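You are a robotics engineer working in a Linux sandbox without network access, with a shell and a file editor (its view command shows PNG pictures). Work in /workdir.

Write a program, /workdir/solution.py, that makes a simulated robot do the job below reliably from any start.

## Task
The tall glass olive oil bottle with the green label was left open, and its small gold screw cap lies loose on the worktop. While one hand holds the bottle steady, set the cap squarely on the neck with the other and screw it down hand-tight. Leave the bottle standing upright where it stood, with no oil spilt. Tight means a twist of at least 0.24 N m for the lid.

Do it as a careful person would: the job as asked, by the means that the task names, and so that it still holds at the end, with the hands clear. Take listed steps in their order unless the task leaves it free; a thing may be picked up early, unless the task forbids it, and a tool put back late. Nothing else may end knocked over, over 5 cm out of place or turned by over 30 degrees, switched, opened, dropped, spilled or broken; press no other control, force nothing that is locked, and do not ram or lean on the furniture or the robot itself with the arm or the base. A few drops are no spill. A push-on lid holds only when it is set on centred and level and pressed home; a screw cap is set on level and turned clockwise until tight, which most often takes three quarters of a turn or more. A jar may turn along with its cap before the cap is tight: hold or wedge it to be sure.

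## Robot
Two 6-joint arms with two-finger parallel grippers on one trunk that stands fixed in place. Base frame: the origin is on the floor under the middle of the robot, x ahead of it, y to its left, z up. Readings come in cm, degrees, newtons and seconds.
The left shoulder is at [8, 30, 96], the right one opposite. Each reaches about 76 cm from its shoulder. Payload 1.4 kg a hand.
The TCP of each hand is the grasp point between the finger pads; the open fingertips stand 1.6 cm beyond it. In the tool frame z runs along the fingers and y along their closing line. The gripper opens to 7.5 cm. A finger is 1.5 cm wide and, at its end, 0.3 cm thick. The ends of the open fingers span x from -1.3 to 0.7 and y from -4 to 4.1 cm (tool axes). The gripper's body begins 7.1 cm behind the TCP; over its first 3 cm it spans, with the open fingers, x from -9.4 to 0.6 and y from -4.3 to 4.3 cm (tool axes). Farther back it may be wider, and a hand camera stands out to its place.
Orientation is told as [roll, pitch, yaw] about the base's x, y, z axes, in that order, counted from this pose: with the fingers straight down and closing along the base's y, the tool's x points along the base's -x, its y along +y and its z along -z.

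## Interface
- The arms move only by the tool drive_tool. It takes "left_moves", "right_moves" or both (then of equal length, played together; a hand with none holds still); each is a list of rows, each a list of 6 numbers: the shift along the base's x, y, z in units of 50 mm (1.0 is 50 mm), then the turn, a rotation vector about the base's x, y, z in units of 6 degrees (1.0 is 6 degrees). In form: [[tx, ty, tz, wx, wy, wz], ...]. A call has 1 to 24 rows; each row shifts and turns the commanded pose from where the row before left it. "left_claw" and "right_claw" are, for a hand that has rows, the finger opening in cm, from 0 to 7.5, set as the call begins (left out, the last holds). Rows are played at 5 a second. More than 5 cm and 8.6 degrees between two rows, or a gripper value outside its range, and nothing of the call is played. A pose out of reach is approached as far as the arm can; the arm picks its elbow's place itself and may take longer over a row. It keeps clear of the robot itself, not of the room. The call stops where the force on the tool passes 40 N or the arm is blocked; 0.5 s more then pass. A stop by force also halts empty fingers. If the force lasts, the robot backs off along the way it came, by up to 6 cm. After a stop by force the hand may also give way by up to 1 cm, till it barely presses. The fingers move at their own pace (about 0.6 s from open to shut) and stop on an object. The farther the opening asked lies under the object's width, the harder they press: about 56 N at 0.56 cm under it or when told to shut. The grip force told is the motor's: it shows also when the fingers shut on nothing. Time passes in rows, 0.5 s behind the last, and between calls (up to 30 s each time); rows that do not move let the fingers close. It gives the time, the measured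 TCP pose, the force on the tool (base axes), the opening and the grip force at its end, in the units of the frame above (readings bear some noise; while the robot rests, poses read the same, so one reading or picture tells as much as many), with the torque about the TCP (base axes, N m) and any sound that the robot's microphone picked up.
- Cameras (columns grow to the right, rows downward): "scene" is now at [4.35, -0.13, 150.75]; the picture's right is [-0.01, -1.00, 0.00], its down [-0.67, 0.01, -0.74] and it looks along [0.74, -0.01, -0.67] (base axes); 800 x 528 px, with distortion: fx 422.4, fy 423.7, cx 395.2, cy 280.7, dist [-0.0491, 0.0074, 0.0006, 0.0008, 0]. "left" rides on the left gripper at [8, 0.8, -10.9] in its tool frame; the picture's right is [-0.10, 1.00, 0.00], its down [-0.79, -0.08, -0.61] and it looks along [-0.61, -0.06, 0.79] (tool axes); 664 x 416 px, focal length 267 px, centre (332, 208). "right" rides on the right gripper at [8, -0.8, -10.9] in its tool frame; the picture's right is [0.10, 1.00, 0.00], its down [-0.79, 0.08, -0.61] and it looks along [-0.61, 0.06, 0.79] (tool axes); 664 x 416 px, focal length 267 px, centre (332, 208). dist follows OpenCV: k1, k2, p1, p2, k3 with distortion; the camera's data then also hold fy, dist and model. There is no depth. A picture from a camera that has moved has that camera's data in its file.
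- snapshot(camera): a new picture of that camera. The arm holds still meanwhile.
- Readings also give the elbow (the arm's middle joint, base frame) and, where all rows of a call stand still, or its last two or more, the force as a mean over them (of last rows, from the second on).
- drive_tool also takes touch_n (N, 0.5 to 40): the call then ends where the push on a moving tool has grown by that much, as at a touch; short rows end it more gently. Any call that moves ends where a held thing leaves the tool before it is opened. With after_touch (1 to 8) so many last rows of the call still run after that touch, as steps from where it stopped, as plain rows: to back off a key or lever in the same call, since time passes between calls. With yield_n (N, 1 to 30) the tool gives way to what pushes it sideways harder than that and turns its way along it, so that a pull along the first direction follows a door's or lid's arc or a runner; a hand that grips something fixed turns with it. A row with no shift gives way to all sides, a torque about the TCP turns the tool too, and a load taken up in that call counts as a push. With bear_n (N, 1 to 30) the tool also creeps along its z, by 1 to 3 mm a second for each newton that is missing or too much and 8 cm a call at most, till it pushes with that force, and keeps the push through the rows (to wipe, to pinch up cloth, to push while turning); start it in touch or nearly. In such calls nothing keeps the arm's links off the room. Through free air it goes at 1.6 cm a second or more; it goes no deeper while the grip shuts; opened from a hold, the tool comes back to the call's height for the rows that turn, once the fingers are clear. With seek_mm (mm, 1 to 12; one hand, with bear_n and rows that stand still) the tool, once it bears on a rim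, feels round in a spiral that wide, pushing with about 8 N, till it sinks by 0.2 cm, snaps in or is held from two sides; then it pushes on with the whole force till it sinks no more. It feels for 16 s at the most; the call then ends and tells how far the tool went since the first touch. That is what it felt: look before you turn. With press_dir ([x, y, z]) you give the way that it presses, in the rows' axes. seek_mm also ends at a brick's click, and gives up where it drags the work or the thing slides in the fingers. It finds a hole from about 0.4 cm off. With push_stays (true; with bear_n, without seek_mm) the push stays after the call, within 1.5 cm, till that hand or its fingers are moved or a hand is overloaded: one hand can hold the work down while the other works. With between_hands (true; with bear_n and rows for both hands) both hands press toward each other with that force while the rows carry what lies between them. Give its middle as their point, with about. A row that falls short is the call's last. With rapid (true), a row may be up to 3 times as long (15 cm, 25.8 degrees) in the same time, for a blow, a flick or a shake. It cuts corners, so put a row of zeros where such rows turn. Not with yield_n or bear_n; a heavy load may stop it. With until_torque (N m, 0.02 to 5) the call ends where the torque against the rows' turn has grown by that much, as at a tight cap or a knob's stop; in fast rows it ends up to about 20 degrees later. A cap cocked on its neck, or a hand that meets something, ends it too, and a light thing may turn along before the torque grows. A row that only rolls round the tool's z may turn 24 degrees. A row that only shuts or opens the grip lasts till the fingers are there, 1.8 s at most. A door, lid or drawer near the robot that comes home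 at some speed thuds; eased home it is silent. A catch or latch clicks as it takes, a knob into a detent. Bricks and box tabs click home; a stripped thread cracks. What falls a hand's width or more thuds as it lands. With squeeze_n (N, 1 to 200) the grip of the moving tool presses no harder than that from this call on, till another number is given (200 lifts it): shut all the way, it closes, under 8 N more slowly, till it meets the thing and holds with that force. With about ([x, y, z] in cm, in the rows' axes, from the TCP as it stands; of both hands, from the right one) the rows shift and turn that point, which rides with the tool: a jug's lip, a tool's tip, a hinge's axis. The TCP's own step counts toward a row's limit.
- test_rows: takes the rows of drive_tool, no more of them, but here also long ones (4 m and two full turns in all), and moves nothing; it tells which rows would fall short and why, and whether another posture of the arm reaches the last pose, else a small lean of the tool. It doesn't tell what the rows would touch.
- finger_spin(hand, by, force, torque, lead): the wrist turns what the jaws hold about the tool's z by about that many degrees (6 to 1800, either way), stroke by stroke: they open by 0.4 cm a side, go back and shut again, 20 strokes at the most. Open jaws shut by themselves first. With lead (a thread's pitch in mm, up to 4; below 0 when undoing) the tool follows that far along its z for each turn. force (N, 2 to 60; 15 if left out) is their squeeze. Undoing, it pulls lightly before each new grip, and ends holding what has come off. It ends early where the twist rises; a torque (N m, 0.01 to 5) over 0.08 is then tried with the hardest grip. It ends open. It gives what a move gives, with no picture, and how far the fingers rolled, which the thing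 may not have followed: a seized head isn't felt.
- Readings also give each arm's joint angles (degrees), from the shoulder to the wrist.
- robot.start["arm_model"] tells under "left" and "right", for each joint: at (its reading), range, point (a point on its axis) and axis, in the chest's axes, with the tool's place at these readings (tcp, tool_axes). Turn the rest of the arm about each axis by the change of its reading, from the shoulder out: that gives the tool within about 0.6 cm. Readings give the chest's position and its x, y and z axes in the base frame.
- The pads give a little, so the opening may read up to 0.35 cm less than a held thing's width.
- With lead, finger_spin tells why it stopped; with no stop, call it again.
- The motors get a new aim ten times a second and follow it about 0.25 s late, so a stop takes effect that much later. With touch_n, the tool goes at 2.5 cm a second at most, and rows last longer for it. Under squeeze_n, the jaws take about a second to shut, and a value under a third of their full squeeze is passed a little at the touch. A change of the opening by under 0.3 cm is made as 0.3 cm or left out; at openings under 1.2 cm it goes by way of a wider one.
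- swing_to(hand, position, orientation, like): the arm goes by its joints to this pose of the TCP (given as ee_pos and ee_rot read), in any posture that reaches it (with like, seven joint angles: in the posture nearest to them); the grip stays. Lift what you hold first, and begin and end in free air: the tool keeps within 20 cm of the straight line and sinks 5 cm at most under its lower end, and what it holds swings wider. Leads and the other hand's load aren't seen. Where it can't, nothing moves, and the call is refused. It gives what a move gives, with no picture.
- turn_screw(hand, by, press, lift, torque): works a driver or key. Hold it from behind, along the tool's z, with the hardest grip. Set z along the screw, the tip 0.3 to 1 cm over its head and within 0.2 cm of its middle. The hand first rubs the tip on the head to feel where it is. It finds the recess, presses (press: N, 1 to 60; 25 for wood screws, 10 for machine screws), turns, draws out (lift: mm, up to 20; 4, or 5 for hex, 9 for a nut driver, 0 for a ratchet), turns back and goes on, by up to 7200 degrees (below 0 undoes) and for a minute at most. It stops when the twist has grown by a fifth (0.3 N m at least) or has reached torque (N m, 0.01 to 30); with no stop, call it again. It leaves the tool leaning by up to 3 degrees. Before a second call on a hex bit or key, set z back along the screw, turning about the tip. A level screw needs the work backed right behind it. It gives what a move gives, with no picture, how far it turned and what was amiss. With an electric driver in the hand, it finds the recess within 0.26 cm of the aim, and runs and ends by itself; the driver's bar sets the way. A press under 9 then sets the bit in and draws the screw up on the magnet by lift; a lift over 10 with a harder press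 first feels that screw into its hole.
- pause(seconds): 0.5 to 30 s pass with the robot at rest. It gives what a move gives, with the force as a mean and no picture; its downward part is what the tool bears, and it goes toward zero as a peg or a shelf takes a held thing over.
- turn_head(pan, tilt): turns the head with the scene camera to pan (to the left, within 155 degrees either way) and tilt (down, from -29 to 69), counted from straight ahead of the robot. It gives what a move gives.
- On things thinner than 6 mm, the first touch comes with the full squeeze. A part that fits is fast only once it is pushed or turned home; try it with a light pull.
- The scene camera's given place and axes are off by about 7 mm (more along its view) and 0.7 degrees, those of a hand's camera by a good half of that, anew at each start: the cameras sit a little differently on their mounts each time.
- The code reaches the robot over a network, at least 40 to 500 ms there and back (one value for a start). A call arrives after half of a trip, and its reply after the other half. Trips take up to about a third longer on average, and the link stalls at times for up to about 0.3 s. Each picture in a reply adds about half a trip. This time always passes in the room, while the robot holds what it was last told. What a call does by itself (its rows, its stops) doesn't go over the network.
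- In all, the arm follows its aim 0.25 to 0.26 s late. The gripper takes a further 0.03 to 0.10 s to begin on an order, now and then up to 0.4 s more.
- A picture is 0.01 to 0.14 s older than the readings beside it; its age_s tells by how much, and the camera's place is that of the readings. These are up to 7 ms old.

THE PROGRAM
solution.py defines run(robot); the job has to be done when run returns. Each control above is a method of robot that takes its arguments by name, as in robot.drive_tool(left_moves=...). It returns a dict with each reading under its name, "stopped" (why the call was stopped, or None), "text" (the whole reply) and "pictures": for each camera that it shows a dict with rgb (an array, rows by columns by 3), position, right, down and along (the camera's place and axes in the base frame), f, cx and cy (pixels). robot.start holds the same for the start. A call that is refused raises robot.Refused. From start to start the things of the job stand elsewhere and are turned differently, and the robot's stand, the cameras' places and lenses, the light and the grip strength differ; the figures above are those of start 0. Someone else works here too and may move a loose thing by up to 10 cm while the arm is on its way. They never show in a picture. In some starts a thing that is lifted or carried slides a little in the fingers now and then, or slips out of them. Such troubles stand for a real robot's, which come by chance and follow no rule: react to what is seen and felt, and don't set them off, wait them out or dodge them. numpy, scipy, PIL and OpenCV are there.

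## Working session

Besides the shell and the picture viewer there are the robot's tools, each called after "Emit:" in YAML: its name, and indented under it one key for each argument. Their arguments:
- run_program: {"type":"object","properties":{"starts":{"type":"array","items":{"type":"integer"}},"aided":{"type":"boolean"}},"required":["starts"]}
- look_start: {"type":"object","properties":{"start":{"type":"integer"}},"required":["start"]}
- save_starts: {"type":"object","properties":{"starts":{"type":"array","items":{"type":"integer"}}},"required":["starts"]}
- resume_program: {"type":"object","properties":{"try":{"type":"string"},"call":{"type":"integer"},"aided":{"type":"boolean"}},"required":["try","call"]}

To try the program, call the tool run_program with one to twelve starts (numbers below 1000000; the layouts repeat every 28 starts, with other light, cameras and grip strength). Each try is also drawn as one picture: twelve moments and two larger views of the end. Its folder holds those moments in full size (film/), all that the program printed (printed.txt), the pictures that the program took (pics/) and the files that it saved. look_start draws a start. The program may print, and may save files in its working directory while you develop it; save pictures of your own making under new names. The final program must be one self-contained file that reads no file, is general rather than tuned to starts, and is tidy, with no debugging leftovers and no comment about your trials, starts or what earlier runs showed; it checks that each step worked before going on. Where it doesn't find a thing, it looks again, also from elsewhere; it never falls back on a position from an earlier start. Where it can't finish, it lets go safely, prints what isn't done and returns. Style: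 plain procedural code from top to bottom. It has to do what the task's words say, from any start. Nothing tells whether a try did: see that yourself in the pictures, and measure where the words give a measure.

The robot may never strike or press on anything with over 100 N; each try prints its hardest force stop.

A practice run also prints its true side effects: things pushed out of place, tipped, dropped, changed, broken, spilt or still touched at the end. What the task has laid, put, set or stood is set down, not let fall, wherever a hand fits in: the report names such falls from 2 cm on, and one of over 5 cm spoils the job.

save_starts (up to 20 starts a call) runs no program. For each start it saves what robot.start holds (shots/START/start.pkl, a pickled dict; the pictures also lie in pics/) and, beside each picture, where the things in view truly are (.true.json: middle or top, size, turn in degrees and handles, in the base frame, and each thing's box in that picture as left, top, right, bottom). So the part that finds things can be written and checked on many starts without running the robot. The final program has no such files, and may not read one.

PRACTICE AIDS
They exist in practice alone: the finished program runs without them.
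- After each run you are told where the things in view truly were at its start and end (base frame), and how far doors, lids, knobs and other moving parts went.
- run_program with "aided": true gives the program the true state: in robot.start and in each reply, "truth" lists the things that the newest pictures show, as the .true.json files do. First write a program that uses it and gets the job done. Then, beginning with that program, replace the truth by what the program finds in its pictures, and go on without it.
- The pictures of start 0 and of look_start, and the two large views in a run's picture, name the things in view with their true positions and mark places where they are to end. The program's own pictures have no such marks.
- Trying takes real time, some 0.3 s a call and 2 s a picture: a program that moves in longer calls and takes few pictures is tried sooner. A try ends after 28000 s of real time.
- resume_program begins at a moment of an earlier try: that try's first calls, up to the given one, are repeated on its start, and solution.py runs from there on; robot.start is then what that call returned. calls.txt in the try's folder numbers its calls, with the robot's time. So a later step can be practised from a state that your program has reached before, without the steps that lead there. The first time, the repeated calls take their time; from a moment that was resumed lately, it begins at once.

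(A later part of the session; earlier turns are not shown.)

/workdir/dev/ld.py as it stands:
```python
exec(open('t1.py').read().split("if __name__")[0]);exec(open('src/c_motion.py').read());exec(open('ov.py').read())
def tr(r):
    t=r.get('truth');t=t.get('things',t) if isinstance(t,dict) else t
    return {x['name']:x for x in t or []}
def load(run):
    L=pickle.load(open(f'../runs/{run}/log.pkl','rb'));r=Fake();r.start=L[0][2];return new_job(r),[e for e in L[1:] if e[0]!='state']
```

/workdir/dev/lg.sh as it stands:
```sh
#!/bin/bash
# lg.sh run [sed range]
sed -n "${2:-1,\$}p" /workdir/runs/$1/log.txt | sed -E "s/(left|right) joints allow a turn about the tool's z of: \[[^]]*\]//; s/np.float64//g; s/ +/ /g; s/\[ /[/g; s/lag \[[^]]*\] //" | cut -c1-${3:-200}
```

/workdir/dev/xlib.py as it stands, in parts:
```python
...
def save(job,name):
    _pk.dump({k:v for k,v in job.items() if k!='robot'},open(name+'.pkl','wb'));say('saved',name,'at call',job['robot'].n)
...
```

```bash
cd /workdir; for s in 101 103 106; do echo == $s; grep -v -E "^ *(trace|learn|drive)" runs/016_start$s/log.txt | wc -l; done; dev/lg.sh 016_start101 '' 170 | grep -v -E "drive" | head -150
```

```text
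== 101
201
== 103
237
== 106
251
 trace dark 0.71 [0.14 -0.07 -0.62]
 fingers [] [0. 0. 0.]
 trace dark 1.0 [0.26 0.1 -0.03]
 learn True -> [0. 0. 0.]
 fingers ['right'] [-0.24 -0.09 0.04]
#1 look scene True oli[62.0, 0.0, 105.4] y-90 t0 lid[65.0, -14.0, 92.0] y-90 t0
 trace green 0.92 [61.55 -0.22 103.58 1.89]
 learn True -> [61.55 -0.22 101. 1.89]
 trace gold 0.81 [66.26 -14.75 91.05]
 trace gold 0.0 [0. 0. 92.]
 learn True -> [66.26 -14.75 92. ]
 edge 55.4791316182651
#2 t4.4 l n12 p [35.93 28.08 105.18] a [-10. 59.9 -0.3] F [-0. 0. -2.] T [0.01 -0.06 0.04] w 7.49 oli[62.0, 0.0, 105.4] y-90 t0 lid[65.0, -14.0, 92.0] y-90 t0
#3 t7.5 r n12 p [35.85 -27.92 105.13] a [9.7 60.1 -0.2] F [1. -0. -2.] T [0.01 -0.05 -0.02] w 7.49 
#4 t11.1 l n14 p [44.01 9.51 105.48] a [-28.4 32.7 0. ] F [-1. 2. 0.] T [0.02 0.05 -0.04] w 7.49 
 trace dark 0.98 [0.15 -0.05 -0.59]
 learn True -> [0. 0. 0.]
 fingers ['right', 'left'] [-0.18 0.03 0.57]
#5 look left True oli[62.0, 0.0, 105.4] y-90 t0 lid[65.0, -14.0, 92.0] y-90 t0
 trace green 0.81 [62.32 -0.15 100.87 0.38]
 learn True -> [62.3 -0.17 100.92 0.16]
 trace gold 1.0 [66.22 -15.39 91.6 ]
 trace gold 1.0 [65.64 -14.82 91.83]
 learn True -> [65.47 -14.61 91.93]
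 edge 55.18708926995525
#6 t15.6 l n14 p [36.01 27.89 104.94] a [-10.2 60. -0.2] F [-1. -1. -1.] T [0.01 -0.03 0.06] w 7.49 
#7 t19.1 r n14 p [44.72 -9.5 105.58] a [27.7 32.3 -0.1] F [-0. -0. 1.] T [-0.03 0.07 -0.01] w 7.49 
#8 look right True oli[62.0, 0.0, 105.4] y-90 t0 lid[65.0, -14.0, 92.0] y-90 t0
 trace green 0.88 [64.6 1.91 100.18 5.67]
 learn False -> [62.32 -0.17 100.92 0.16]
 learn True -> [64.65 2.06 100.62 5.74]
 trace gold 1.0 [65.58 -13.6 92.44]
 trace gold 0.33 [65.3 -13.78 91.38]
 learn True -> [66.33 -13.73 91.5 ]
 edge 55.394004826689454
#9 t23.2 r n13 p [35.96 -27.86 105.37] a [10. 59.5 0. ] F [-4. 0. -6.] T [-0.04 -0.11 -0.05] w 7.49 
 plan_capper () ('right', 3)
 plan_grip ('right',) ((15.10061779616309), 45, 0.3)
 plan_grip ('right',) ((17.079426560917693), 45, 0.3)
 plan_grip ('right',) ((17.079426560917693), 3, 0.25)
 plan_fetch ('right',) ('right', ((15.10061779616309), 45, 0.3))
#10 t27.4 r n16 p [59.76 -15.61 98.8 ] a [15.2 44.5 0.1] F [-2. -1. 1.] T [-0.06 0.06 0.02] w 7.49 
#11 look right None oli[62.0, 0.0, 105.4] y-90 t0 lid[65.0, -14.0, 92.0] y-90 t0
 trace gold 1.0 [64.87 -13.87 92.22]
 trace gold 1.0 [64.94 -13.85 92.19]
 learn True -> [65.96 -13.68 91.65]
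#12 t30.4 r n8 p [63.9 -14.28 95.22] a [15. 44.1 -0.1] F [-8. -2. -2.] T [0.02 -0.05 0. ] w 7.49 
#13 look right None oli[62.0, 0.0, 105.4] y-90 t0 lid[65.0, -14.0, 92.0] y-90 t0
 trace gold 0.97 [65.02 -13.95 92. ]
 trace gold 0.97 [65.04 -13.95 92. ]
 learn True -> [65.61 -13.8 91.73]
#14 t32.9 r n6 p [64.03 -14.2 95.21] a [15.1 44.7 -0. ] F [-3. -1. 0.] T [0.02 0.02 -0.01] w 7.49 
#15 t35.6 r n10 p [65.39 -13.74 92.8 ] a [15.4 44.7 0.1] F [-10. -4. -2.] T [-0.01 -0.01 -0.06] w 7.49 
#16 t38.2 r n9 p [65.47 -13.81 92.51] a [15.1 44.6 0. ] F [4. 2. 4.] T [-0.14 0.07 -0.09] w 7.49 
#17 t40.7 r n9 p [65.43 -13.83 92.53] a [15.1 44.6 0. ] F [-4. -1. -1.] T [0.02 -0.12 0.02] w 7.49 
 settled 0.12 [0.11 0.04 -0.02] [0.13 -0.41 0.02]
#18 t44.8 r n6 p [65.35 -13.89 92.55] a [15. 45. -0.] F [-2. -0. 1.] T [-0.02 -0.03 0.06] w 3.14 {'right_claw': 0.0, 'squeeze_n': 25} 
 take_cap True
#19 t47.2 r n8 p [65.3 -13.92 93.94] a [14.9 45.1 -0.1] F [-5. -1. -2.] T [0.01 -0.1 0.03] w 3.14 oli[62.0, 0.0, 105.4] y-90 t0 lid[64.9, -14.0, 93.3] y-90 t0
#20 t49.7 r n9 p [59.65 -13.49 93.27] a [17.5 45.5 0.2] F [3. 1. 1.] T [-0.01 0.06 -0.06] w 3.14 oli[62.0, 0.0, 105.4] y-90 t0 lid[59.3, -13.6, 92.5] y-87 t1
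#21 t51.9 r n7 p [59.83 -13.47 92.69] a [16.9 44.7 0. ] F [4. 0. 2.] T [-0.03 0.12 0.01] w 3.14 oli[62.0, 0.0, 105.4] y-90 t0 lid[59.6, -13.5, 92.0] y-88 t0
#22 t54.4 r n9 p [59.81 -13.47 92.68] a [17. 44.7 0. ] F [2. 1. 1.] T [-0.07 0.01 -0.02] w 3.14 
#23 t57.0 r n9 p [59.81 -13.47 92.68] a [17.2 44.7 -0. ] F [4. 2. 2.] T [-0.05 0.12 -0.03] w 3.14 
 settled 0.15 [0.07 0.03 0.13] [0.08 -0.32 0.12]
#24 t58.7 r n3 p [59.64 -13.32 92.65] a [18.2 45. 0.5] F [2. 1. 1.] T [-0.06 0.11 -0.08] w 7.46 {'right_claw': 7.5} 
#25 t61.3 r n9 p [56.79 -14.25 97.17] a [18.2 45.5 0.6] F [5. 1. 0.] T [0.05 -0.03 0.04] w 7.49 
 plan_capper () ('right', 3)
 plan_grip ('right',) ((17.08532687664569), 3, 0.25)
#26 t63.9 r n9 p [53.3 -15.44 98.59] a [17. 30.3 0.1] F [4. 1. 1.] T [-0.01 0.05 0. ] w 7.49 
#27 look right True oli[62.0, 0.0, 105.4] y-90 t0 lid[59.6, -13.5, 92.0] y-88 t0
 trace gold 1.0 [59.68 -13.46 92.23]
 trace gold 0.53 [59.69 -13.44 91.55]
 learn True -> [59.98 -13.38 91.82]
#28 t66.9 r n8 p [57.54 -14.07 95.1 ] a [17.3 30.2 -0.1] F [-4. -1. 0.] T [0. 0.04 0. ] w 7.49 
#29 look right None oli[62.0, 0.0, 105.4] y-90 t0 lid[59.6, -13.5, 92.0] y-88 t0
 trace gold 0.86 [59.51 -13.45 91.9 ]
 trace gold 0.86 [59.54 -13.44 91.9 ]
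 learn True -> [59.68 -13.44 91.86]
#30 t71.2 r n15 p [57.44 -14.18 93.01] a [17.1 3.3 -0.3] F [1. -0. 2.] T [-0.06 0.08 0. ] w 7.49 
#31 t73.7 r n9 p [59.48 -13.5 92.06] a [17.1 3.2 -0.2] F [-1. -1. 2.] T [-0.05 0. 0.01] w 7.49 
 settled 0.11 [0.04 0.02 -0.1 ] [-0.19 0.11 0.04]
#32 t77.8 r n6 p [59.5 -13.46 92.06] a [17.1 3.1 0.2] F [-1. -1. 1.] T [0.02 -0.01 0. ] w 3.14 {'right_claw': 0.0, 'squeeze_n': 25} oli[62.0, 0.0, 105.4] y-90 t0 lid[59.5
 take_cap True
#33 t80.2 r n8 p [59.52 -13.45 93.9 ] a [17.1 3.5 0.2] F [1. -0. -3.] T [0.03 -0.06 0.01] w 3.14 oli[62.0, 0.0, 105.4] y-90 t0 lid[59.5, -13.5, 93.7] y-87 t1
#34 t82.9 r n10 p [59.51 -13.45 104.93] a [17.1 3.5 0.2] F [2. -0. -3.] T [0. -0.09 0.01] w 3.14 oli[62.0, 0.0, 105.4] y-90 t0 lid[59.6, -13.4, 104.6] y-87 t1
#35 t86.1 r n12 p [59.52 -13.44 121.31] a [17.1 3.2 0.3] F [-4. -1. -3.] T [0. -0.04 -0.01] w 3.14 oli[62.0, 0.0, 105.4] y-90 t0 lid[59.7, -13.4, 121.1] y-87 t0
#36 t88.6 r n9 p [63.66 -5.5 122.49] a [28.4 3. 0. ] F [-6. -2. -5.] T [0.07 -0.05 -0.02] w 3.14 oli[62.0, 0.0, 105.4] y-90 t0 lid[63.8, -5.5, 122.3] y-76 t0
#37 look right True oli[62.0, 0.0, 105.4] y-90 t0 lid[63.8, -5.5, 122.3] y-76 t0
 trace warm 0.83 [-0.01 0. 0.06 3.83]
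 trace warm 0.89 [0.04 -0. -0.01 4.72]
 learn True -> [0.01 0. 0.04 4.72]
 cap_sits_well True
 plan_hold ('left',) (array([63.1 , 1.3 , 93.85]), array([6.27, 0. , 0. ]))
#38 t93.6 l n18 p [49.24 -0.22 98.71] a [6.2 0.1 -0. ] F [-1. 4. 1.] T [-0.01 0.04 -0.06] w 7.49 
#39 look left True oli[62.0, 0.0, 105.4] y-90 t0 lid[63.8, -5.5, 122.3] y-76 t0
 trace green 0.9 [62.42 0.13 100.97 -1.16]
 learn True -> [62.97 0.74 100.85 4.89]
 plan_hold ('left',) (array([62.47, 0.69, 93.85]), array([4.89, 0. , 0. ]))
#40 t96.4 l n7 p [54.48 -0.08 98.86] a [4.9 -0. -0. ] F [-4. 3. -0.] T [-0.06 -0.02 0.05] w 7.49 
#41 look left True oli[62.0, 0.0, 105.4] y-90 t0 lid[63.8, -5.5, 122.3] y-76 t0
 trace green 0.9 [62.95 0.44 101.03 -0.87]
 learn True -> [62.96 0.63 100.89 3.09]
 plan_hold ('left',) (array([62.46, 0.6 , 93.89]), array([3.09, 0. , 0. ]))
#42 t99.6 l n9 p [57. 0.34 93.92] a [3.3 0.1 -0.1] F [-4. 2. 2.] T [0.07 0.04 0.04] w 7.49 
 settled 0.05 [0.03 0.04 0.02] [-0.15 0.08 0.18]
#43 t102.5 l n11 p [62.3 0.52 93.97] a [3.1 0. 0.1] F [-4. 2. 2.] T [-0.01 -0.05 0.04] w 7.49 oli[62.0, 0.0, 105.4] y-90 t0 lid[63.8, -5.4, 122.3] y-76 t0
#44 t105.1 l n9 p [62.61 0.5 93.97] a [2.7 -0. -0.2] F [-3. 2. 1.] T [0. -0.03 0.03] w 7.49 
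#45 t107.6 l n9 p [62.55 0.61 93.78] a [3.1 0.4 0.1] F [-2. 1. 1.] T [0.01 -0.03 -0.05] w 7.49 
 settled 0.14 [0.09 0.02 -0.11] [0.11 0.41 0.06]
#46 t110.0 l n6 p [62.49 0.58 93.76] a [3.3 0.4 0.1] F [-2. 4. 2.] T [-0.07 -0.02 -0.12] w 6.18 {'left_claw': 0.0, 'squeeze_n': 45} oli[62.0, 0.1, 105.4] y-90 t0 lid[63.8
#47 look right True oli[62.0, 0.1, 105.4] y-90 t0 lid[63.8, -5.4, 122.3] y-76 t0
 trace warm 0.83 [-0. -0. 0.05 3.96]
 trace warm 0.89 [0.09 0.01 -0.07 5.45]
 learn True -> [0.03 0.01 -0. 5.45]
 cap_sits_well True
#48 t114.2 r n13 p [62.92 0.59 121.87] a [49.9 2.8 0.2] F [-8. -4. -5.] T [0.05 -0.07 -0.05] w 3.14 oli[62.0, 0.1, 105.4] y-90 t0 lid[63.1, 0.6, 121.6] y-55 t1
#49 look right True oli[62.0, 0.1, 105.4] y-90 t0 lid[63.1, 0.6, 121.6] y-55 t1
 trace glass 0.0 [62.96 0.62 119.69]
 trace glass 1.0 [61.9 0.21 119.69]
 learn True -> [62.51 0.7 119.68]
#50 t119.2 r n18 p [62.59 0.69 121.79] a [11.7 3.5 -0.2] F [-5. -5. -4.] T [0.01 -0.05 0.07] w 3.14 oli[62.0, 0.1, 105.4] y-90 t0 lid[62.5, 0.9, 121.6] y-93 t1
#51 look right True oli[62.0, 0.1, 105.4] y-90 t0 lid[62.5, 0.9, 121.6] y-93 t1
 trace glass 0.07 [62.49 0.84 119.65]
 trace glass 0.36 [62.71 0.19 119.65]
#52 t122.8 r n12 p [62.72 0.72 121.08] a [30.9 3.9 -0.1] F [-0. 0. -2.] T [0.03 -0.01 0.01] w 3.14 oli[62.0, 0.1, 105.4] y-90 t0 lid[62.7, 0.9, 120.8] y-74 t1
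#53 look right True oli[62.0, 0.1, 105.4] y-90 t0 lid[62.7, 0.9, 120.8] y-74 t1
 trace glass 0.36 [62.69 0.53 119.64]
 trace glass 0.36 [62.68 0.52 119.64]
 trace warm 0.8 [0.15 0.01 -0.12 3.58]
 trace warm 0.72 [0.31 -0.01 -0.28 3.44]
 learn True -> [0.06 0.02 -0.02 3.58]
 REL False est [0.11 -0.06 1.38] true [1.01 0.33 1. ] held [0.06 0.02 -0.02] 3.1
#54 t125.9 r n9 p [62.55 0.65 122.5 ] a [31. 2.4 -0.2] F [2. 1. 1.] T [0.02 0.06 0.03] w 3.14 oli[62.0, 0.1, 105.4] y-90 t0 lid[62.5, 0.9, 122.3] y-73 t1
#55 t128.3 r n8 p [62.95 -6.01 121.8 ] a [29. 4.2 -0.1] F [5. 3. 2.] T [0.01 0.08 -0.04] w 3.14 oli[62.0, 0.1, 105.4] y-90 t0 lid[63.0, -5.9, 121.6] y-76 t1
#56 look right True oli[62.0, 0.1, 105.4] y-90 t0 lid[63.0, -5.9, 121.6] y-76 t1
 trace warm 0.78 [0.01 0.01 0. 5.13]
 trace warm 0.83 [0.05 0.01 -0.06 6.02]
 learn True -> [0.05 0.01 -0.04 6.02]
 cap_sits_well True
#57 t132.5 r n14 p [62.81 0.63 121.59] a [55.6 3.4 -0.2] F [-9. -3. -6.] T [0.01 -0.1 -0.06] w 3.14 oli[62.0, 0.1, 105.4] y-89 t0 lid[62.6, 0.5, 121.3] y-49 t0
#58 look right True oli[62.0, 0.1, 105.4] y-89 t0 lid[62.6, 0.5, 121.3] y-49 t0
 trace glass 0.96 [62.25 0.28 119.64]
 trace glass 0.96 [62.26 0.29 119.64]
 learn True -> [62.52 0.62 119.64]
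#59 t138.2 r n22 p [62.61 0.59 121.68] a [7.1 3.4 -0.2] F [-6. -4. -4.] T [0.02 -0.04 0.03] w 3.14 oli[62.0, 0.1, 105.4] y-89 t0 lid[62.4, 0.7, 121.6] y-97 t1
#60 look right True oli[62.0, 0.1, 105.4] y-89 t0 lid[62.4, 0.7, 121.6] y-97 t1
 trace glass 0.0 [62.55 0.61 119.62]
 trace glass 0.96 [61.96 -0.13 119.62]
 learn True -> [62.49 0.21 119.63]
#61 t142.3 r n13 p [62.73 0.29 121.32] a [31.2 3.7 -0.2] F [5. 3. 3.] T [-0.03 0.06 -0.05] w 3.14 oli[62.0, 0.1, 105.4] y-89 t0 lid[62.4, 0.2, 121.2] y-74 t0
```

```bash
cd /workdir; dev/lg.sh 016_start101 '150,$' 150 | grep -E "REL|trace|learn|look|set_on|cap_sits|screw_down" | cut -c1-150; ls runs/016_start101 runs/016_start101/pics | head -40
```

```text
#62 look right True oli[62.0, 0.1, 105.4] y-89 t0 lid[62.4, 0.2, 121.2] y-74 t0
 trace glass 0.64 [61.97 -0.1 119.63]
 trace glass 0.64 [61.97 -0.1 119.63]
 learn True -> [62.45 0.2 119.63]
 trace warm 0.88 [0.22 -0. -0.2 3.69]
 trace warm 0.88 [0.23 -0. -0.22 3.63]
 learn True -> [0.1 0.01 -0.07 3.69]
 REL True est [0.03 0.06 1.65] true [0.28 0.07 1.5 ] held [0.1 0.01 -0.07] 3.1
#75 look right True oli[62.0, 0.1, 105.4] y-89 t1 lid[62.2, 0.1, 119.5] y-72 t0
 trace warm 0.88 [0.23 -0.01 -0.38 2.78]
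 trace warm 0.84 [-0.3 -0.04 0.16 3.31]
 learn True -> [0.09 0.01 -0.19 2.78]
 REL True est [-0.04 -0.06 -0.16] true [0.16 -0.13 -0.3 ] held [0.08 0.01 -0.16] 3.1
 set_on True
 screw_down ((376.0), (0.3714285714285714))
#123 look right True oli[61.6, -0.2, 105.5] y-88 t1 lid[61.2, -0.3, 119.2] y22 t1
 trace warm 0.12 [0.59 -0.03 0.18 3.24]
 trace warm 0.44 [0.85 0.08 -1.94 3.03]
#124 look right True oli[61.6, -0.2, 105.5] y-88 t1 lid[61.2, -0.2, 119.2] y22 t1
 trace warm 0.12 [0.58 -0.03 0.17 3.24]
 trace warm 0.4 [0.84 0.08 -1.9 3.12]
 REL False est [0.17 -0.04 -0.66] true [-0.3 0.26 -0.7 ] held [0.3 0. 0. ] 3.1
runs/016_start101:
calls.txt
film
film.png
log.pkl
log.txt
pics
printed.txt
solution.py
traces0.png
traces1.png

runs/016_start101/pics:
000_left.json
000_left.png
000_right.json
000_right.png
000_scene.json
000_scene.png
001_scene.json
001_scene.png
006_left.json
006_left.png
010_right.json
010_right.png
014_right.json
014_right.png
017_right.json
017_right.png
036_right.json
036_right.png
039_right.json
039_right.png
050_right.json
050_right.png
053_left.json
053_left.png
055_left.json
055_left.png
063_right.json
```

View /workdir/runs/016_start101/traces0.png

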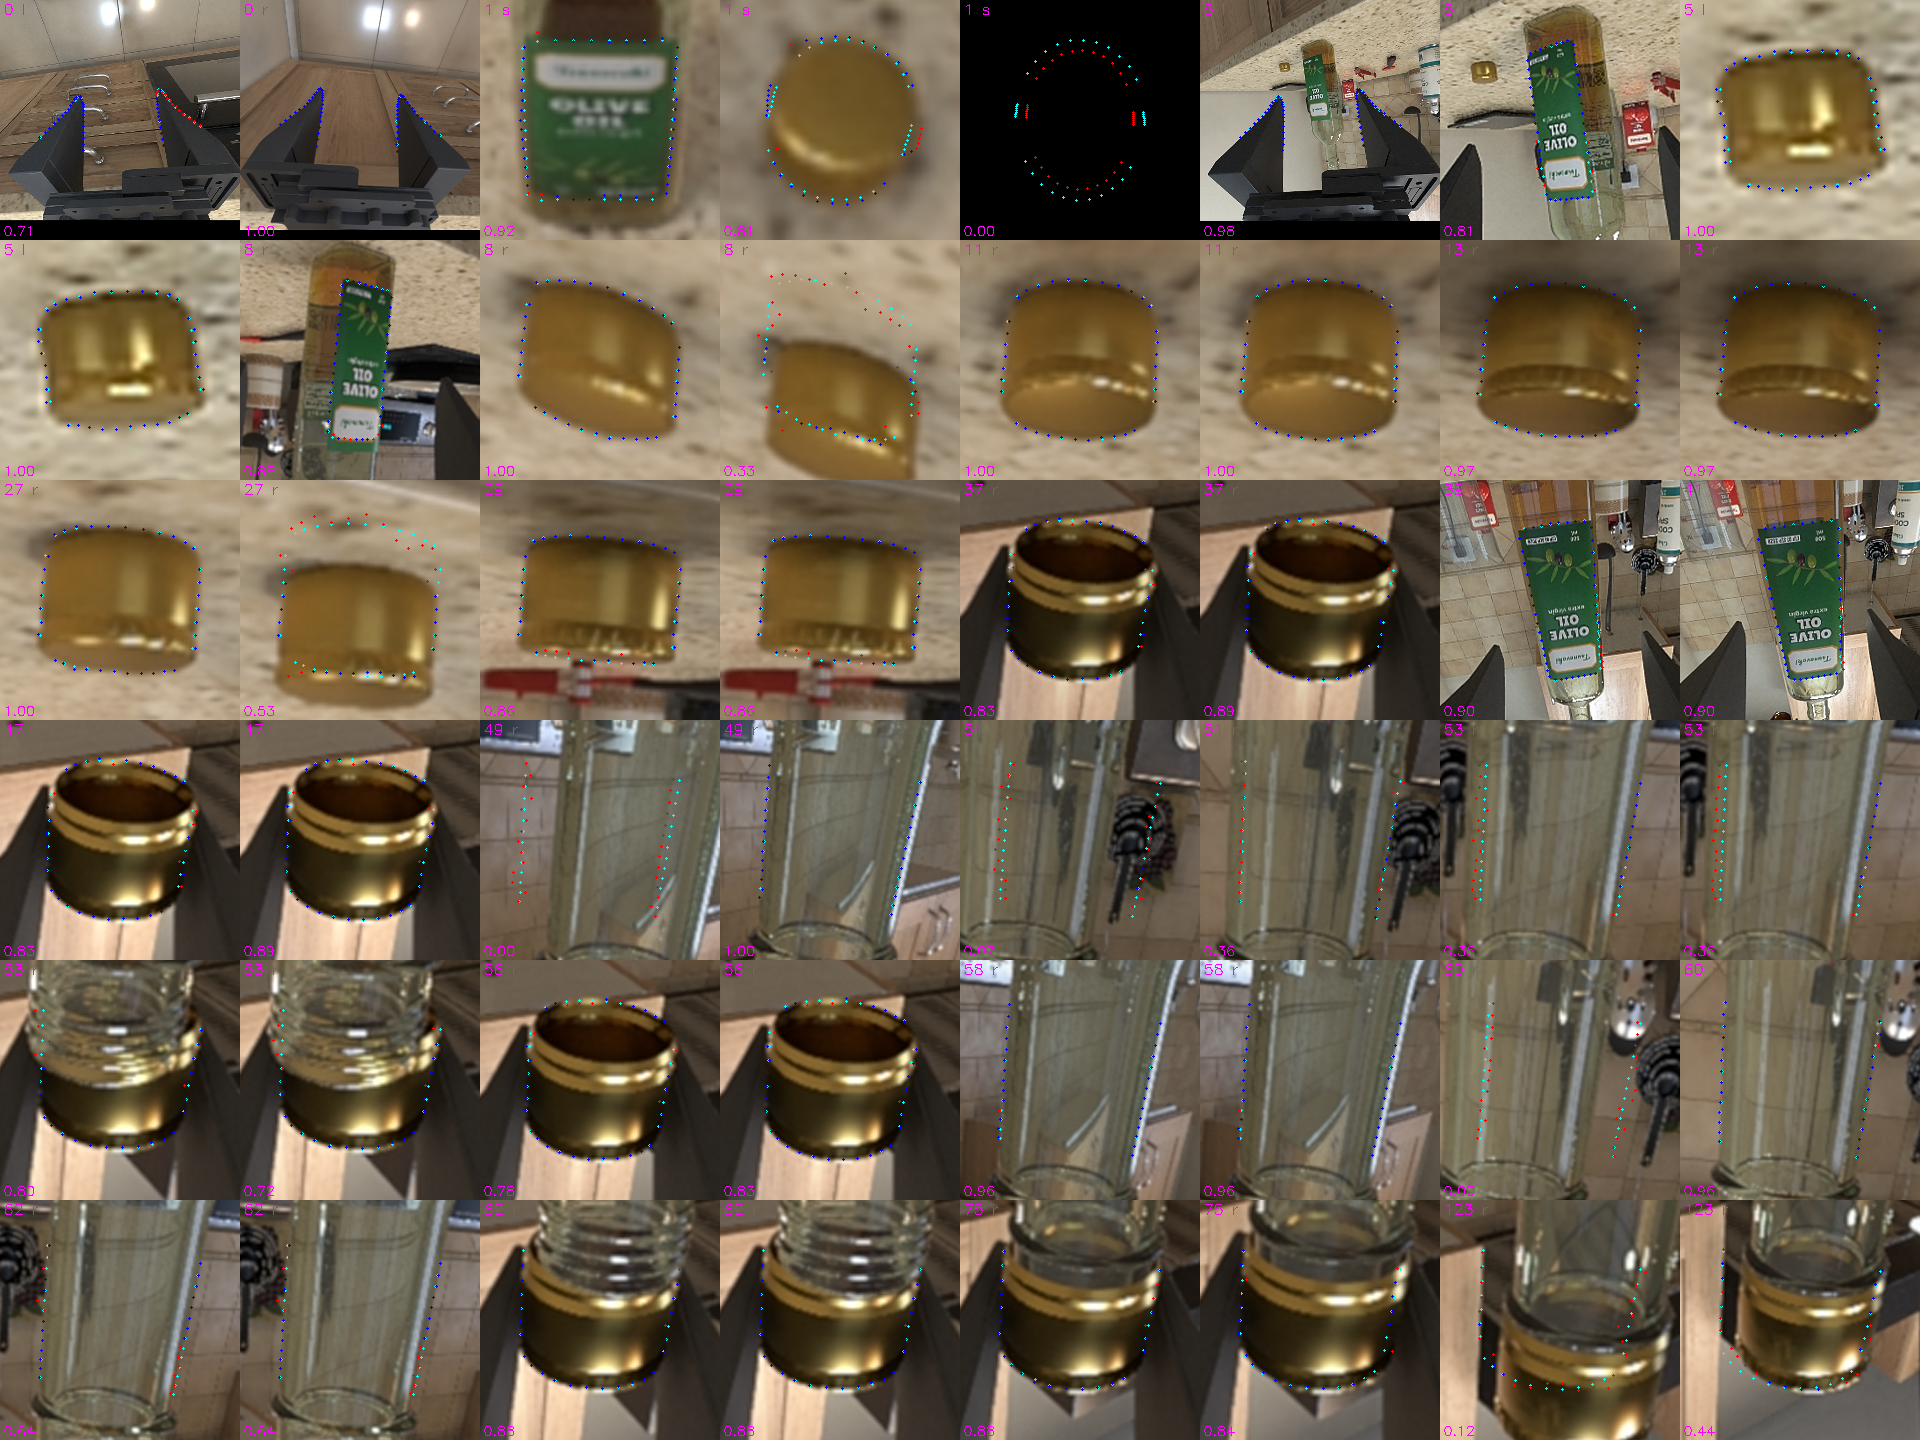

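```bash
cd /workdir/dev; cat t17.py; cat ov.py; python3 - <<'E'
from PIL import Image
a=Image.open('/workdir/runs/016_start101/pics/010_right.png');a=a.resize((1328,832),Image.LANCZOS);a.save('/tmp/v.png')
E
```

```text
exec(open('ld.py').read())
def views(run):
    L=pickle.load(open(f'../runs/{run}/log.pkl','rb'));r=Fake();r.start=L[0][2];job=new_job(r);out=[]
    for a,b in zip(L,L[1:]):
        if b[0]=='state' and b[1]['name']!='scene':
            n=b[1]['name'];v=new_view(n,a[2]['pictures'][n]);v['joints']=b[1]['joints'];out.append((v,b[2],tr(a[2]),a[2]))
    return job,out
if __name__=='__main__':
  tiles=[]
  for run in ('010_start2','010_start17','010_start16'):
    job,vs=views(run)
    for v,st,T,rep in vs[-4:]:
        job['state']=st;cam=camera_pose(job,v);M=mouth_place(st)
        t=(cam[0]-M)*[1,1,0];d=np.linalg.norm(t);t/=d;ac=np.cross(UP,t)
        hs=np.arange(1,-9,-0.02);rs=np.arange(-2.2,2.2,0.02)
        near=np.abs(rs)/d
        P=M+hs[:,None,None]*UP+(np.abs(rs)*near)[None,:,None]*t+(rs*np.sqrt(1-near**2))[None,:,None]*ac
        px=project(v,cam,P)
        a=np.nan_to_num(sample(v['rgb'].astype(np.float32),px)).astype(np.uint8);g=np.nan_to_num(sample(v['glass'],px))
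        g=np.dstack([np.clip((g+0.08)/0.23*255,0,255).astype(np.uint8)]*3)
        for im in (a,g):
            for k in range(0,500,50): im[k,:12]=(255,0,0)
            for r in (-1.25,0,1.25): im[::6,int(round((r+2.2)/0.02))]=(255,0,255)
        tiles.append(np.vstack([a,g]))
  cv2.imwrite('/tmp/m.png',np.hstack(tiles[:3]+tiles[4:7]+tiles[9:12])[:,:,::-1])
def overlay(job,view,colour,outline,t,size=240,feat=False):
    cam=camera_pose(job,view);px,n=outline_pixels(view,cam,outline,t['place'])
    c=(px.min(0)+px.max(0))/2;h=max(np.ptp(px,axis=0).max()*0.75,14);s=size/2/h
    M=np.array([[s,0,size/2-s*c[0]],[0,s,size/2-s*c[1]]])
    src=view['rgb']
    if feat:
        f=view[colour];w=cv2.warpAffine(f,M,(size,size),borderMode=cv2.BORDER_REPLICATE);lo,hi=np.percentile(w,[2,98]);src=np.dstack([np.clip((f-lo)/(hi-lo+1e-6)*255,0,255).astype(np.uint8)]*3)
    im=cv2.warpAffine(src,M,(size,size),flags=cv2.INTER_CUBIC)
    for p,e,g in zip(px,t['edges'],t['good']):
        cv2.circle(im,tuple(np.clip(M@np.r_[p,1],-999,999).astype(int).tolist()),1,(0,255,255),-1)
        cv2.circle(im,tuple(np.clip(M@np.r_[e,1],-999,999).astype(int).tolist()),1,(0,0,255) if g else (255,0,0),-1)
    cv2.putText(im,f"{t['share']:.2f}",(3,size-5),0,0.45,(255,0,255))
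    return im
def sheet(tiles,path,cols=8):
    if not tiles: return
    tiles=tiles+[tiles[0]*0]*(-len(tiles)%cols)
    cv2.imwrite(path,np.vstack([np.hstack(tiles[k:k+cols]) for k in range(0,len(tiles),cols)])[:,:,::-1])
```

View /tmp/v.png

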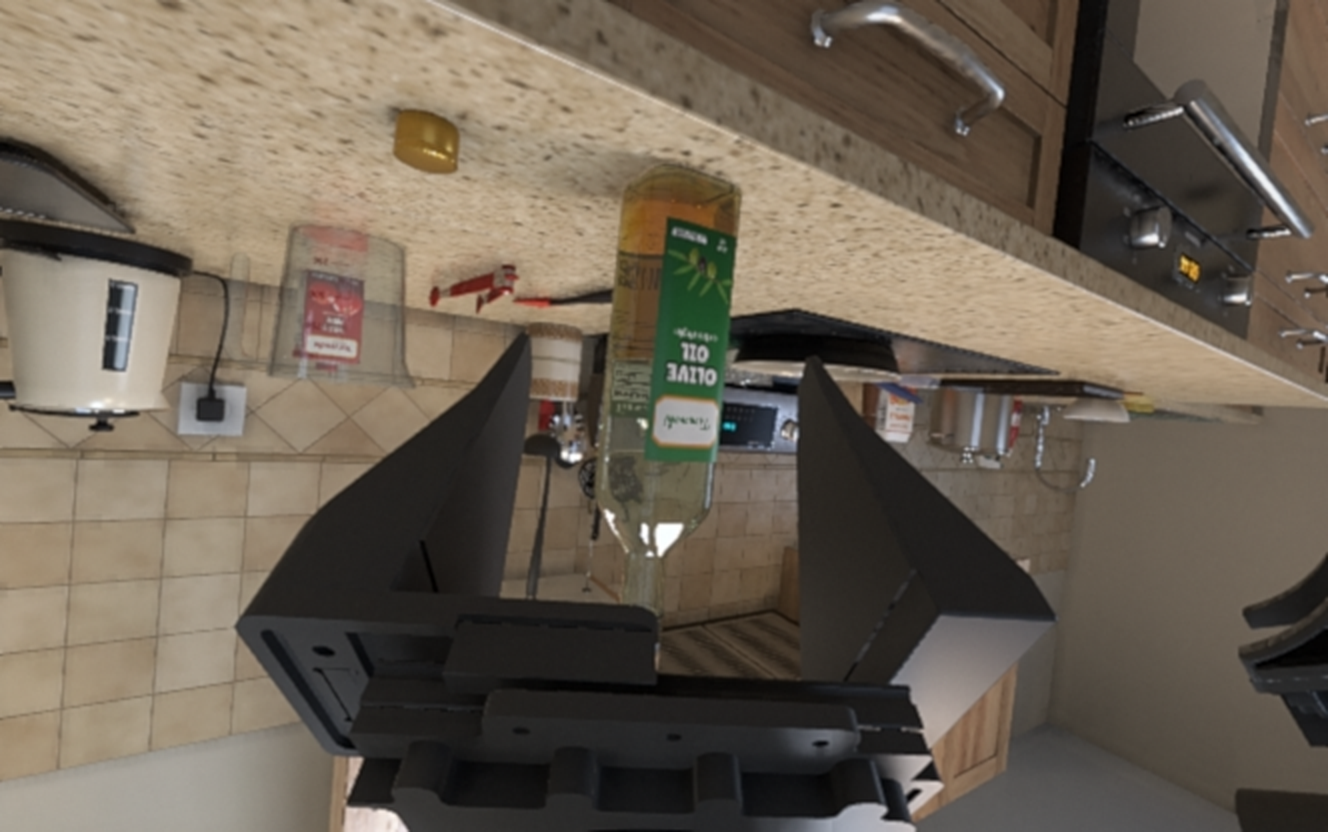

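```bash
cd /workdir; for s in 103 106; do echo == $s; dev/lg.sh 016_start$s '' 130 | grep -E "REL|trace (gl|gr|wa)|learn False|set_on|cap_sits|screw_down|take_cap|plan_capper" | cut -c1-130; done
```

```text
== 103
 trace green 0.81 [61.25 0.38 102.27 6.17]
 trace green 0.85 [62.5 -0.32 100.94 1.18]
 trace green 0.85 [64.71 1.87 100.37 5.78]
 learn False -> [62.46 -0.31 100.96 0.84]
 plan_capper () ('right', 0)
 take_cap True
 plan_capper () ('right', 0)
 take_cap True
 trace warm 0.83 [-0.03 0.01 0.34 0.24]
 trace warm 0.83 [0.03 0. 0.26 1.37]
 cap_sits_well True
 trace green 0.85 [62.62 0.21 101.12 -0.47]
 trace green 0.69 [63.02 0.57 101.03 -0.17]
 trace warm 0.83 [-0.03 0.01 0.34 0.06]
 trace warm 0.83 [0.01 0.01 0.28 0.9 ]
 cap_sits_well True
 trace glass 0.0 [63.1 0.69 119.75]
 trace glass 0.54 [61.93 0.26 119.75]
 trace glass 0.0 [63.12 0.68 119.72]
 trace glass 0.36 [63.25 0.02 119.72]
 trace glass 0.32 [63.1 0.7 119.72]
 trace glass 0.25 [63.04 0.78 119.72]
 trace warm 0.56 [0.07 0.02 0.21 0.18]
 trace warm 0.68 [-1.21 0.09 1.64 0.08]
 REL False est [0.26 -0.08 1.68] true [1.85 0.18 1. ] held [-0.1 -0.03 0.41] -0.6
 trace warm 0.78 [-0.05 -0.01 0.35 -0.22]
 trace warm 0.78 [-0.08 -0.01 0.39 -0.88]
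 cap_sits_well True
 trace glass 0.0 [63.12 0.68 119.71]
 trace glass 0.54 [61.98 0.2 119.71]
 trace glass 0.0 [63.13 0.68 119.7 ]
 trace glass 0.5 [63.23 -0.3 119.7 ]
 trace glass 0.25 [63.12 0.68 119.69]
 trace glass 0.25 [63.12 0.68 119.69]
 trace warm 0.68 [0.1 0.01 0.18 -0.06]
 trace warm 0.6 [0.77 -0.09 -0.55 -0.57]
 REL False est [0.11 0.05 1.58] true [1.67 0.36 1. ] held [-0.05 0. 0.36] -0.6
 trace warm 0.78 [-0.05 0. 0.34 -0.24]
 trace warm 0.81 [-0.01 -0. 0.28 0.55]
 cap_sits_well True
 trace glass 0.0 [63.13 0.67 119.7 ]
 trace glass 0.43 [62.35 1.14 119.7 ]
 trace glass 0.0 [63.13 0.67 119.69]
 trace glass 0.5 [63.23 -0.34 119.69]
 trace glass 0.25 [63.17 0.61 119.69]
 trace glass 0.25 [63.17 0.61 119.69]
 trace warm 0.68 [0.17 0.01 0.09 -0.29]
 trace warm 0.68 [0.57 -0.05 -0.32 -1. ]
 REL False est [0.2 0.12 1.59] true [1.85 0.49 1. ] held [-0.02 0.02 0.31] -0.6
 set_on False
 trace green 0.81 [61.64 0.75 102.04 6.31]
 trace green 0.88 [62.83 0.48 100.67 2.4 ]
 trace green 0.98 [62.07 -0.22 101.06 0.57]
 plan_capper () ('right', 3)
 take_cap True
 trace warm 0.92 [0.19 0.02 0.36 2.49]
 trace warm 0.92 [0.25 0.02 0.26 3.79]
 cap_sits_well True
 trace green 0.94 [63.01 0.31 101. 3.95]
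 trace green 0.73 [62.65 0.45 101.01 2.02]
 trace warm 0.94 [0.21 0.03 0.32 3.03]
 trace warm 0.97 [0.3 0.03 0.19 4.54]
 cap_sits_well True
 trace glass 0.0 [62.53 0.26 119.72]
 trace glass 1.0 [62.05 0.08 119.72]
 trace glass 0.0 [62.28 0.32 119.71]
 trace glass 0.96 [61.6 -0.43 119.71]
 trace glass 0.75 [62.23 -0.15 119.72]
 trace glass 0.68 [61.8 -0.36 119.72]
 trace warm 1.0 [0.41 0.02 0.11 2.26]
 trace warm 0.72 [-0.3 0. 0.93 2.72]
 REL True est [-0.06 -0. 1.61] true [-0.05 -0.09 1.3 ] held [0.29 0.02 0.26] 2.1
 trace warm 1.0 [0.36 0.02 0.13 1.91]
 trace warm 0.88 [0.47 0. 0.01 1.38]
 REL True est [0.05 0.02 -0.04] true [0.13 0.05 -0.4 ] held [0.32 0.02 0.18] 2.1
 set_on True
 screw_down (269.0, (0.38))
 trace warm 0.76 [0.05 0.06 0.25 1.96]
 trace warm 0.84 [0.29 0.07 -0.03 2.1 ]
 REL True est [-0.09 0.07 -0.38] true [0. 0. -0.6] held [0.21 0.06 0.07] 2.1
== 106
 trace green 0.94 [62.47 0.48 98.73 1.22]
 trace green 0.83 [62.4 -0.23 101.05 0.6 ]
 trace green 0.92 [64.49 1.8 100.29 6.61]
 learn False -> [62.38 -0.19 101.03 0.49]
 plan_capper () ('right', 3)
 take_cap True
 plan_capper () ('right', 3)
 take_cap True
 trace warm 0.92 [-0.1 0.01 0.16 2.69]
 trace warm 0.92 [-0.08 0. 0.13 3.19]
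 cap_sits_well True
 trace green 0.83 [62.43 0.1 101.1 -2.02]
 trace green 0.9 [62.99 0.43 100.96 -0.47]
 trace warm 0.89 [-0.11 0. 0.18 2.28]
 trace warm 0.94 [-0.07 -0. 0.13 2.94]
 cap_sits_well True
 trace glass 0.0 [63.14 0.65 119.72]
 trace glass 0.5 [62.48 1.12 119.72]
 trace glass 0.0 [63.14 0.65 119.7 ]
 trace glass 0.39 [63.25 0.09 119.7 ]
 trace glass 0.39 [63.13 0.66 119.7 ]
 trace glass 0.36 [63.14 0.67 119.7 ]
 trace warm 0.68 [0.17 -0.01 -0.11 2.26]
 trace warm 0.64 [0.72 -0.11 -0.69 2.43]
 REL False est [0.06 -0.16 1.57] true [1.71 0.23 1.1 ] held [-0.04 0.01 0.12] 2.5
 trace warm 0.83 [-0.11 0.01 0.16 2.78]
 trace warm 0.83 [-0.07 0.01 0.11 3.66]
 cap_sits_well True
 trace glass 0.0 [63.15 0.65 119.7 ]
 trace glass 1.0 [62.27 -0.1 119.7 ]
 trace glass 0.0 [62.85 0.55 119.68]
 trace glass 0.46 [62.95 0.03 119.68]
 trace glass 0.43 [62.94 0.45 119.68]
 trace glass 0.43 [62.93 0.44 119.68]
 trace warm 0.76 [0.06 -0.01 -0.02 2.81]
 trace warm 0.8 [0.28 -0.03 -0.22 2.38]
 REL False est [-0.04 -0.23 1.42] true [1.13 0.15 1. ] held [-0.03 0. 0.1 ] 2.5
 trace warm 0.69 [-0.13 -0.01 0.18 2.69]
 trace warm 0.81 [-0.09 -0. 0.14 3.39]
 cap_sits_well True
 trace glass 0.96 [62.34 0.01 119.68]
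 trace glass 0.96 [62.34 0.01 119.68]
 trace glass 0.0 [62.76 0.49 119.68]
 trace glass 0.75 [62.23 -0.16 119.68]
 trace glass 0.86 [62.03 -0.33 119.69]
 trace glass 0.86 [62.03 -0.33 119.69]
 trace warm 0.8 [-0.13 -0.02 0.18 2.93]
 trace warm 0.8 [-0.62 -0.03 0.7 3.08]
 REL True est [-0.06 -0.08 1.65] true [0.45 -0.01 1.2 ] held [-0.08 -0.01 0.13] 2.5
 trace warm 0.76 [-0.14 -0.03 0.2 2.57]
 trace warm 0.76 [-0.66 -0.07 0.77 2.03]
 REL False est [0.01 -0.1 1.25] true [0.52 -0.13 1. ] held [-0.1 -0.02 0.15] 2.5
 set_on False
 trace green 0.9 [62.75 0.68 98.41 1.96]
 trace green 0.88 [62.87 0.49 100.63 1.33]
 trace green 0.98 [62.18 -0.24 101.03 0.26]
 plan_capper () ('right', 3)
 take_cap True
 trace warm 0.36 [0.4 -0.04 0.17 2.53]
 trace warm 0.92 [0.27 0.02 -0.19 3.39]
 cap_sits_well True
 trace green 0.96 [62.92 0.14 101.13 0.91]
 trace green 0.81 [62.69 0.28 100.98 1.83]
 trace warm 0.86 [0.18 -0.01 -0.05 1.47]
 trace warm 0.97 [0.28 0.01 -0.19 3.52]
 cap_sits_well True
 trace glass 1.0 [62.47 -0.04 119.73]
 trace glass 1.0 [62.47 -0.04 119.73]
 trace glass 0.79 [62.02 -0.16 119.73]
 trace glass 0.79 [62.02 -0.16 119.73]
 trace glass 0.86 [61.91 -0.45 119.72]
 trace glass 0.86 [61.91 -0.45 119.72]
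 trace warm 0.88 [0.42 -0.01 -0.3 1.88]
 trace warm 0.72 [-0.29 -0.02 0.47 2.42]
 REL True est [-0. -0.11 1.56] true [0.27 -0.14 1.2 ] held [0.3 0. -0.15] 1.8
 trace warm 0.92 [0.43 -0.02 -0.32 1.09]
 trace warm 0.88 [0.48 -0.02 -0.38 1.13]
 REL True est [0. 0.02 -0.17] true [0.09 -0.03 -0.3 ] held [0.34 -0. -0.22] 1.8
 set_on True
 screw_down ((269.0), (0.468))
 trace warm 0.76 [-0.09 0.02 -0.12 2.27]
 trace warm 0.88 [-0.51 0.01 0.29 2.65]
 REL True est [0.12 0.02 -0.2 ] true [0.05 0.09 -0.6 ] held [-0.32 0.01 0.1 ] 1.8
```

```bash
cd /workdir; for s in 100 102 104 105 107 108 109 110 111; do echo == $s; dev/lg.sh 016_start$s '' 130 | grep -E "REL|learn False|screw_down" | cut -c1-130; dev/lg.sh 016_start$s '' 130 | grep -E "trace (gl|gr)" | awk '{printf "%s:%s ", substr($2,1,2),$3}'; echo; done
```

```text
== 100
 REL True est [-0.04 0.02 1.66] true [-0.09 0.04 1.2 ] held [-0.04 -0.05 0.09] -6.1
 learn False -> [-0.04 -0.05 0.09 -5.64]
 REL True est [-0.23 0.05 -0.07] true [-0.41 0.07 -0.4 ] held [0.03 -0.01 -0.67] -6.1
 screw_down ((270.0), (0.5283333333333333))
 REL True est [0.19 0.22 -0.46] true [-0.1 0.1 -0.6] held [0.4 0.33 0.11] -6.1
gr:0.85 gr:0.88 gr:0.92 gr:0.94 gr:0.81 gl:0.79 gl:0.79 gl:0.93 gl:0.93 gl:0.86 gl:0.86 
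== 102
 learn False -> [67.66 -0.18 100.91 0.08]
gr:0.83 gr:0.9 gr:0.85 
== 104
 REL True est [-0.01 -0.07 1.6 ] true [-0.19 -0.08 1.5 ] held [-0.07 0. 0.11] -2.5
 REL True est [-0.01 -0.03 -0.22] true [-0.1 -0.03 -0.3 ] held [-0.03 0. 0.04] -2.5
 screw_down (298.0, (0.4175))
 REL True est [0.36 0.26 -0.56] true [0.06 0.13 -0.6 ] held [0.87 -0.01 0.43] -2.5
gr:0.94 gr:0.94 gr:0.94 gr:0.9 gr:0.85 gl:0.54 gl:0.64 gl:0.96 gl:0.96 gl:0.64 gl:0.57 
== 105
 REL True est [0.01 -0.07 1.61] true [0.12 -0.07 1.6 ] held [0.11 -0.01 0.01] 3.1
 REL True est [-0.05 -0.02 -0.39] true [0. 0. -0.4] held [0.12 -0. 0.01] 3.1
 screw_down (269.0, (0.41000000000000003))
 REL True est [-0.09 0.02 -0.63] true [0. 0. -0.6] held [0.49 -0.02 -0.23] 3.1
gr:0.98 gr:0.94 gr:0.92 gr:0.92 gr:0.81 gl:0.96 gl:0.96 gl:0.0 gl:1.0 gl:0.96 gl:0.96 
== 107
 REL True est [0.07 0.03 1.8 ] true [0.22 -0.01 1.7 ] held [0.54 0.01 -0.13] 3.0
 REL True est [-0.02 0.02 -0.28] true [0. 0. -0.4] held [0.54 0. -0.15] 3.0
 screw_down ((293.0), (0.41000000000000003))
 REL True est [0. 0.14 -0.48] true [-0.1 -0.02 -0.6 ] held [0.48 0.02 -0.28] 3.0
gr:0.96 gr:0.92 gr:0.94 gr:0.92 gr:0.83 gl:0.0 gl:0.75 gl:1.0 gl:1.0 gl:0.96 gl:0.96 
== 108
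 REL True est [0.04 -0.09 1.66] true [0.04 -0.14 1.6 ] held [0.54 0.01 0.03] 2.9
 REL True est [0.01 -0.02 -0.11] true [0.08 -0.06 -0.1 ] held [0.54 0.01 0.03] 2.9
 screw_down (269.0, (0.42200000000000004))
 REL True est [0.25 0.07 -0.43] true [0.05 0.09 -0.6 ] held [0.39 0. 0.26] 2.9
gr:0.9 gr:0.85 gr:0.98 gr:0.96 gr:0.71 gl:1.0 gl:1.0 gl:0.0 gl:0.93 gl:0.82 gl:0.82 
== 109
 REL True est [-0.06 -0.03 1.69] true [-0.19 -0.05 1.6 ] held [0.11 -0.04 0. ] 2.7
 REL True est [0.03 0.04 -0.14] true [0.09 0.04 -0.2 ] held [0.14 -0.04 -0.03] 2.7
 screw_down (278.0, (0.502))
 REL True est [0.23 0.08 -0.63] true [0.09 0.04 -0.6 ] held [0.34 0.12 0.38] 2.7
gr:0.94 gr:1.0 gr:0.77 gr:0.92 gr:0.79 gl:0.0 gl:0.96 gl:1.0 gl:1.0 gl:0.75 gl:0.75 
== 110
 REL True est [-0.05 0.02 1.57] true [-0.22 0.03 1.5 ] held [0.13 -0.01 -0.05] 3.0
 REL True est [0.01 -0.06 0. ] true [-0.08 -0.12 -0.1 ] held [0.17 -0.01 -0.09] 3.0
 screw_down (269.0, (0.476))
 REL True est [0.54 0.15 -0.34] true [0.06 0.13 -0.6 ] held [0.29 0.26 0.59] 3.0
gr:0.83 gr:0.92 gr:0.98 gr:0.9 gr:0.79 gl:0.0 gl:1.0 gl:0.0 gl:1.0 gl:0.82 gl:0.82 
== 111
 learn False -> [57.62 9.79 100.98 -0.46]
 learn False -> [64.82 18.9 100.98 22.95]
 REL True est [-0.05 0.06 1.59] true [-0.22 0.02 1.4 ] held [-0.18 -0. -0.06] 3.2
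 REL True est [-0. -0.02 -0.24] true [0. 0. -0.3] held [-0.18 -0. -0.09] 3.2
 screw_down (278.0, (0.38))
 REL True est [0.01 -0.04 -0.57] true [0. 0. -0.6] held [0.43 -0.23 -0.13] 3.2
gr:0.96 gr:0.94 gr:0.88 gr:0.73 gr:0.81 gr:0.79 gl:1.0 gl:1.0 gl:1.0 gl:1.0 gl:0.96 gl:0.96 
```

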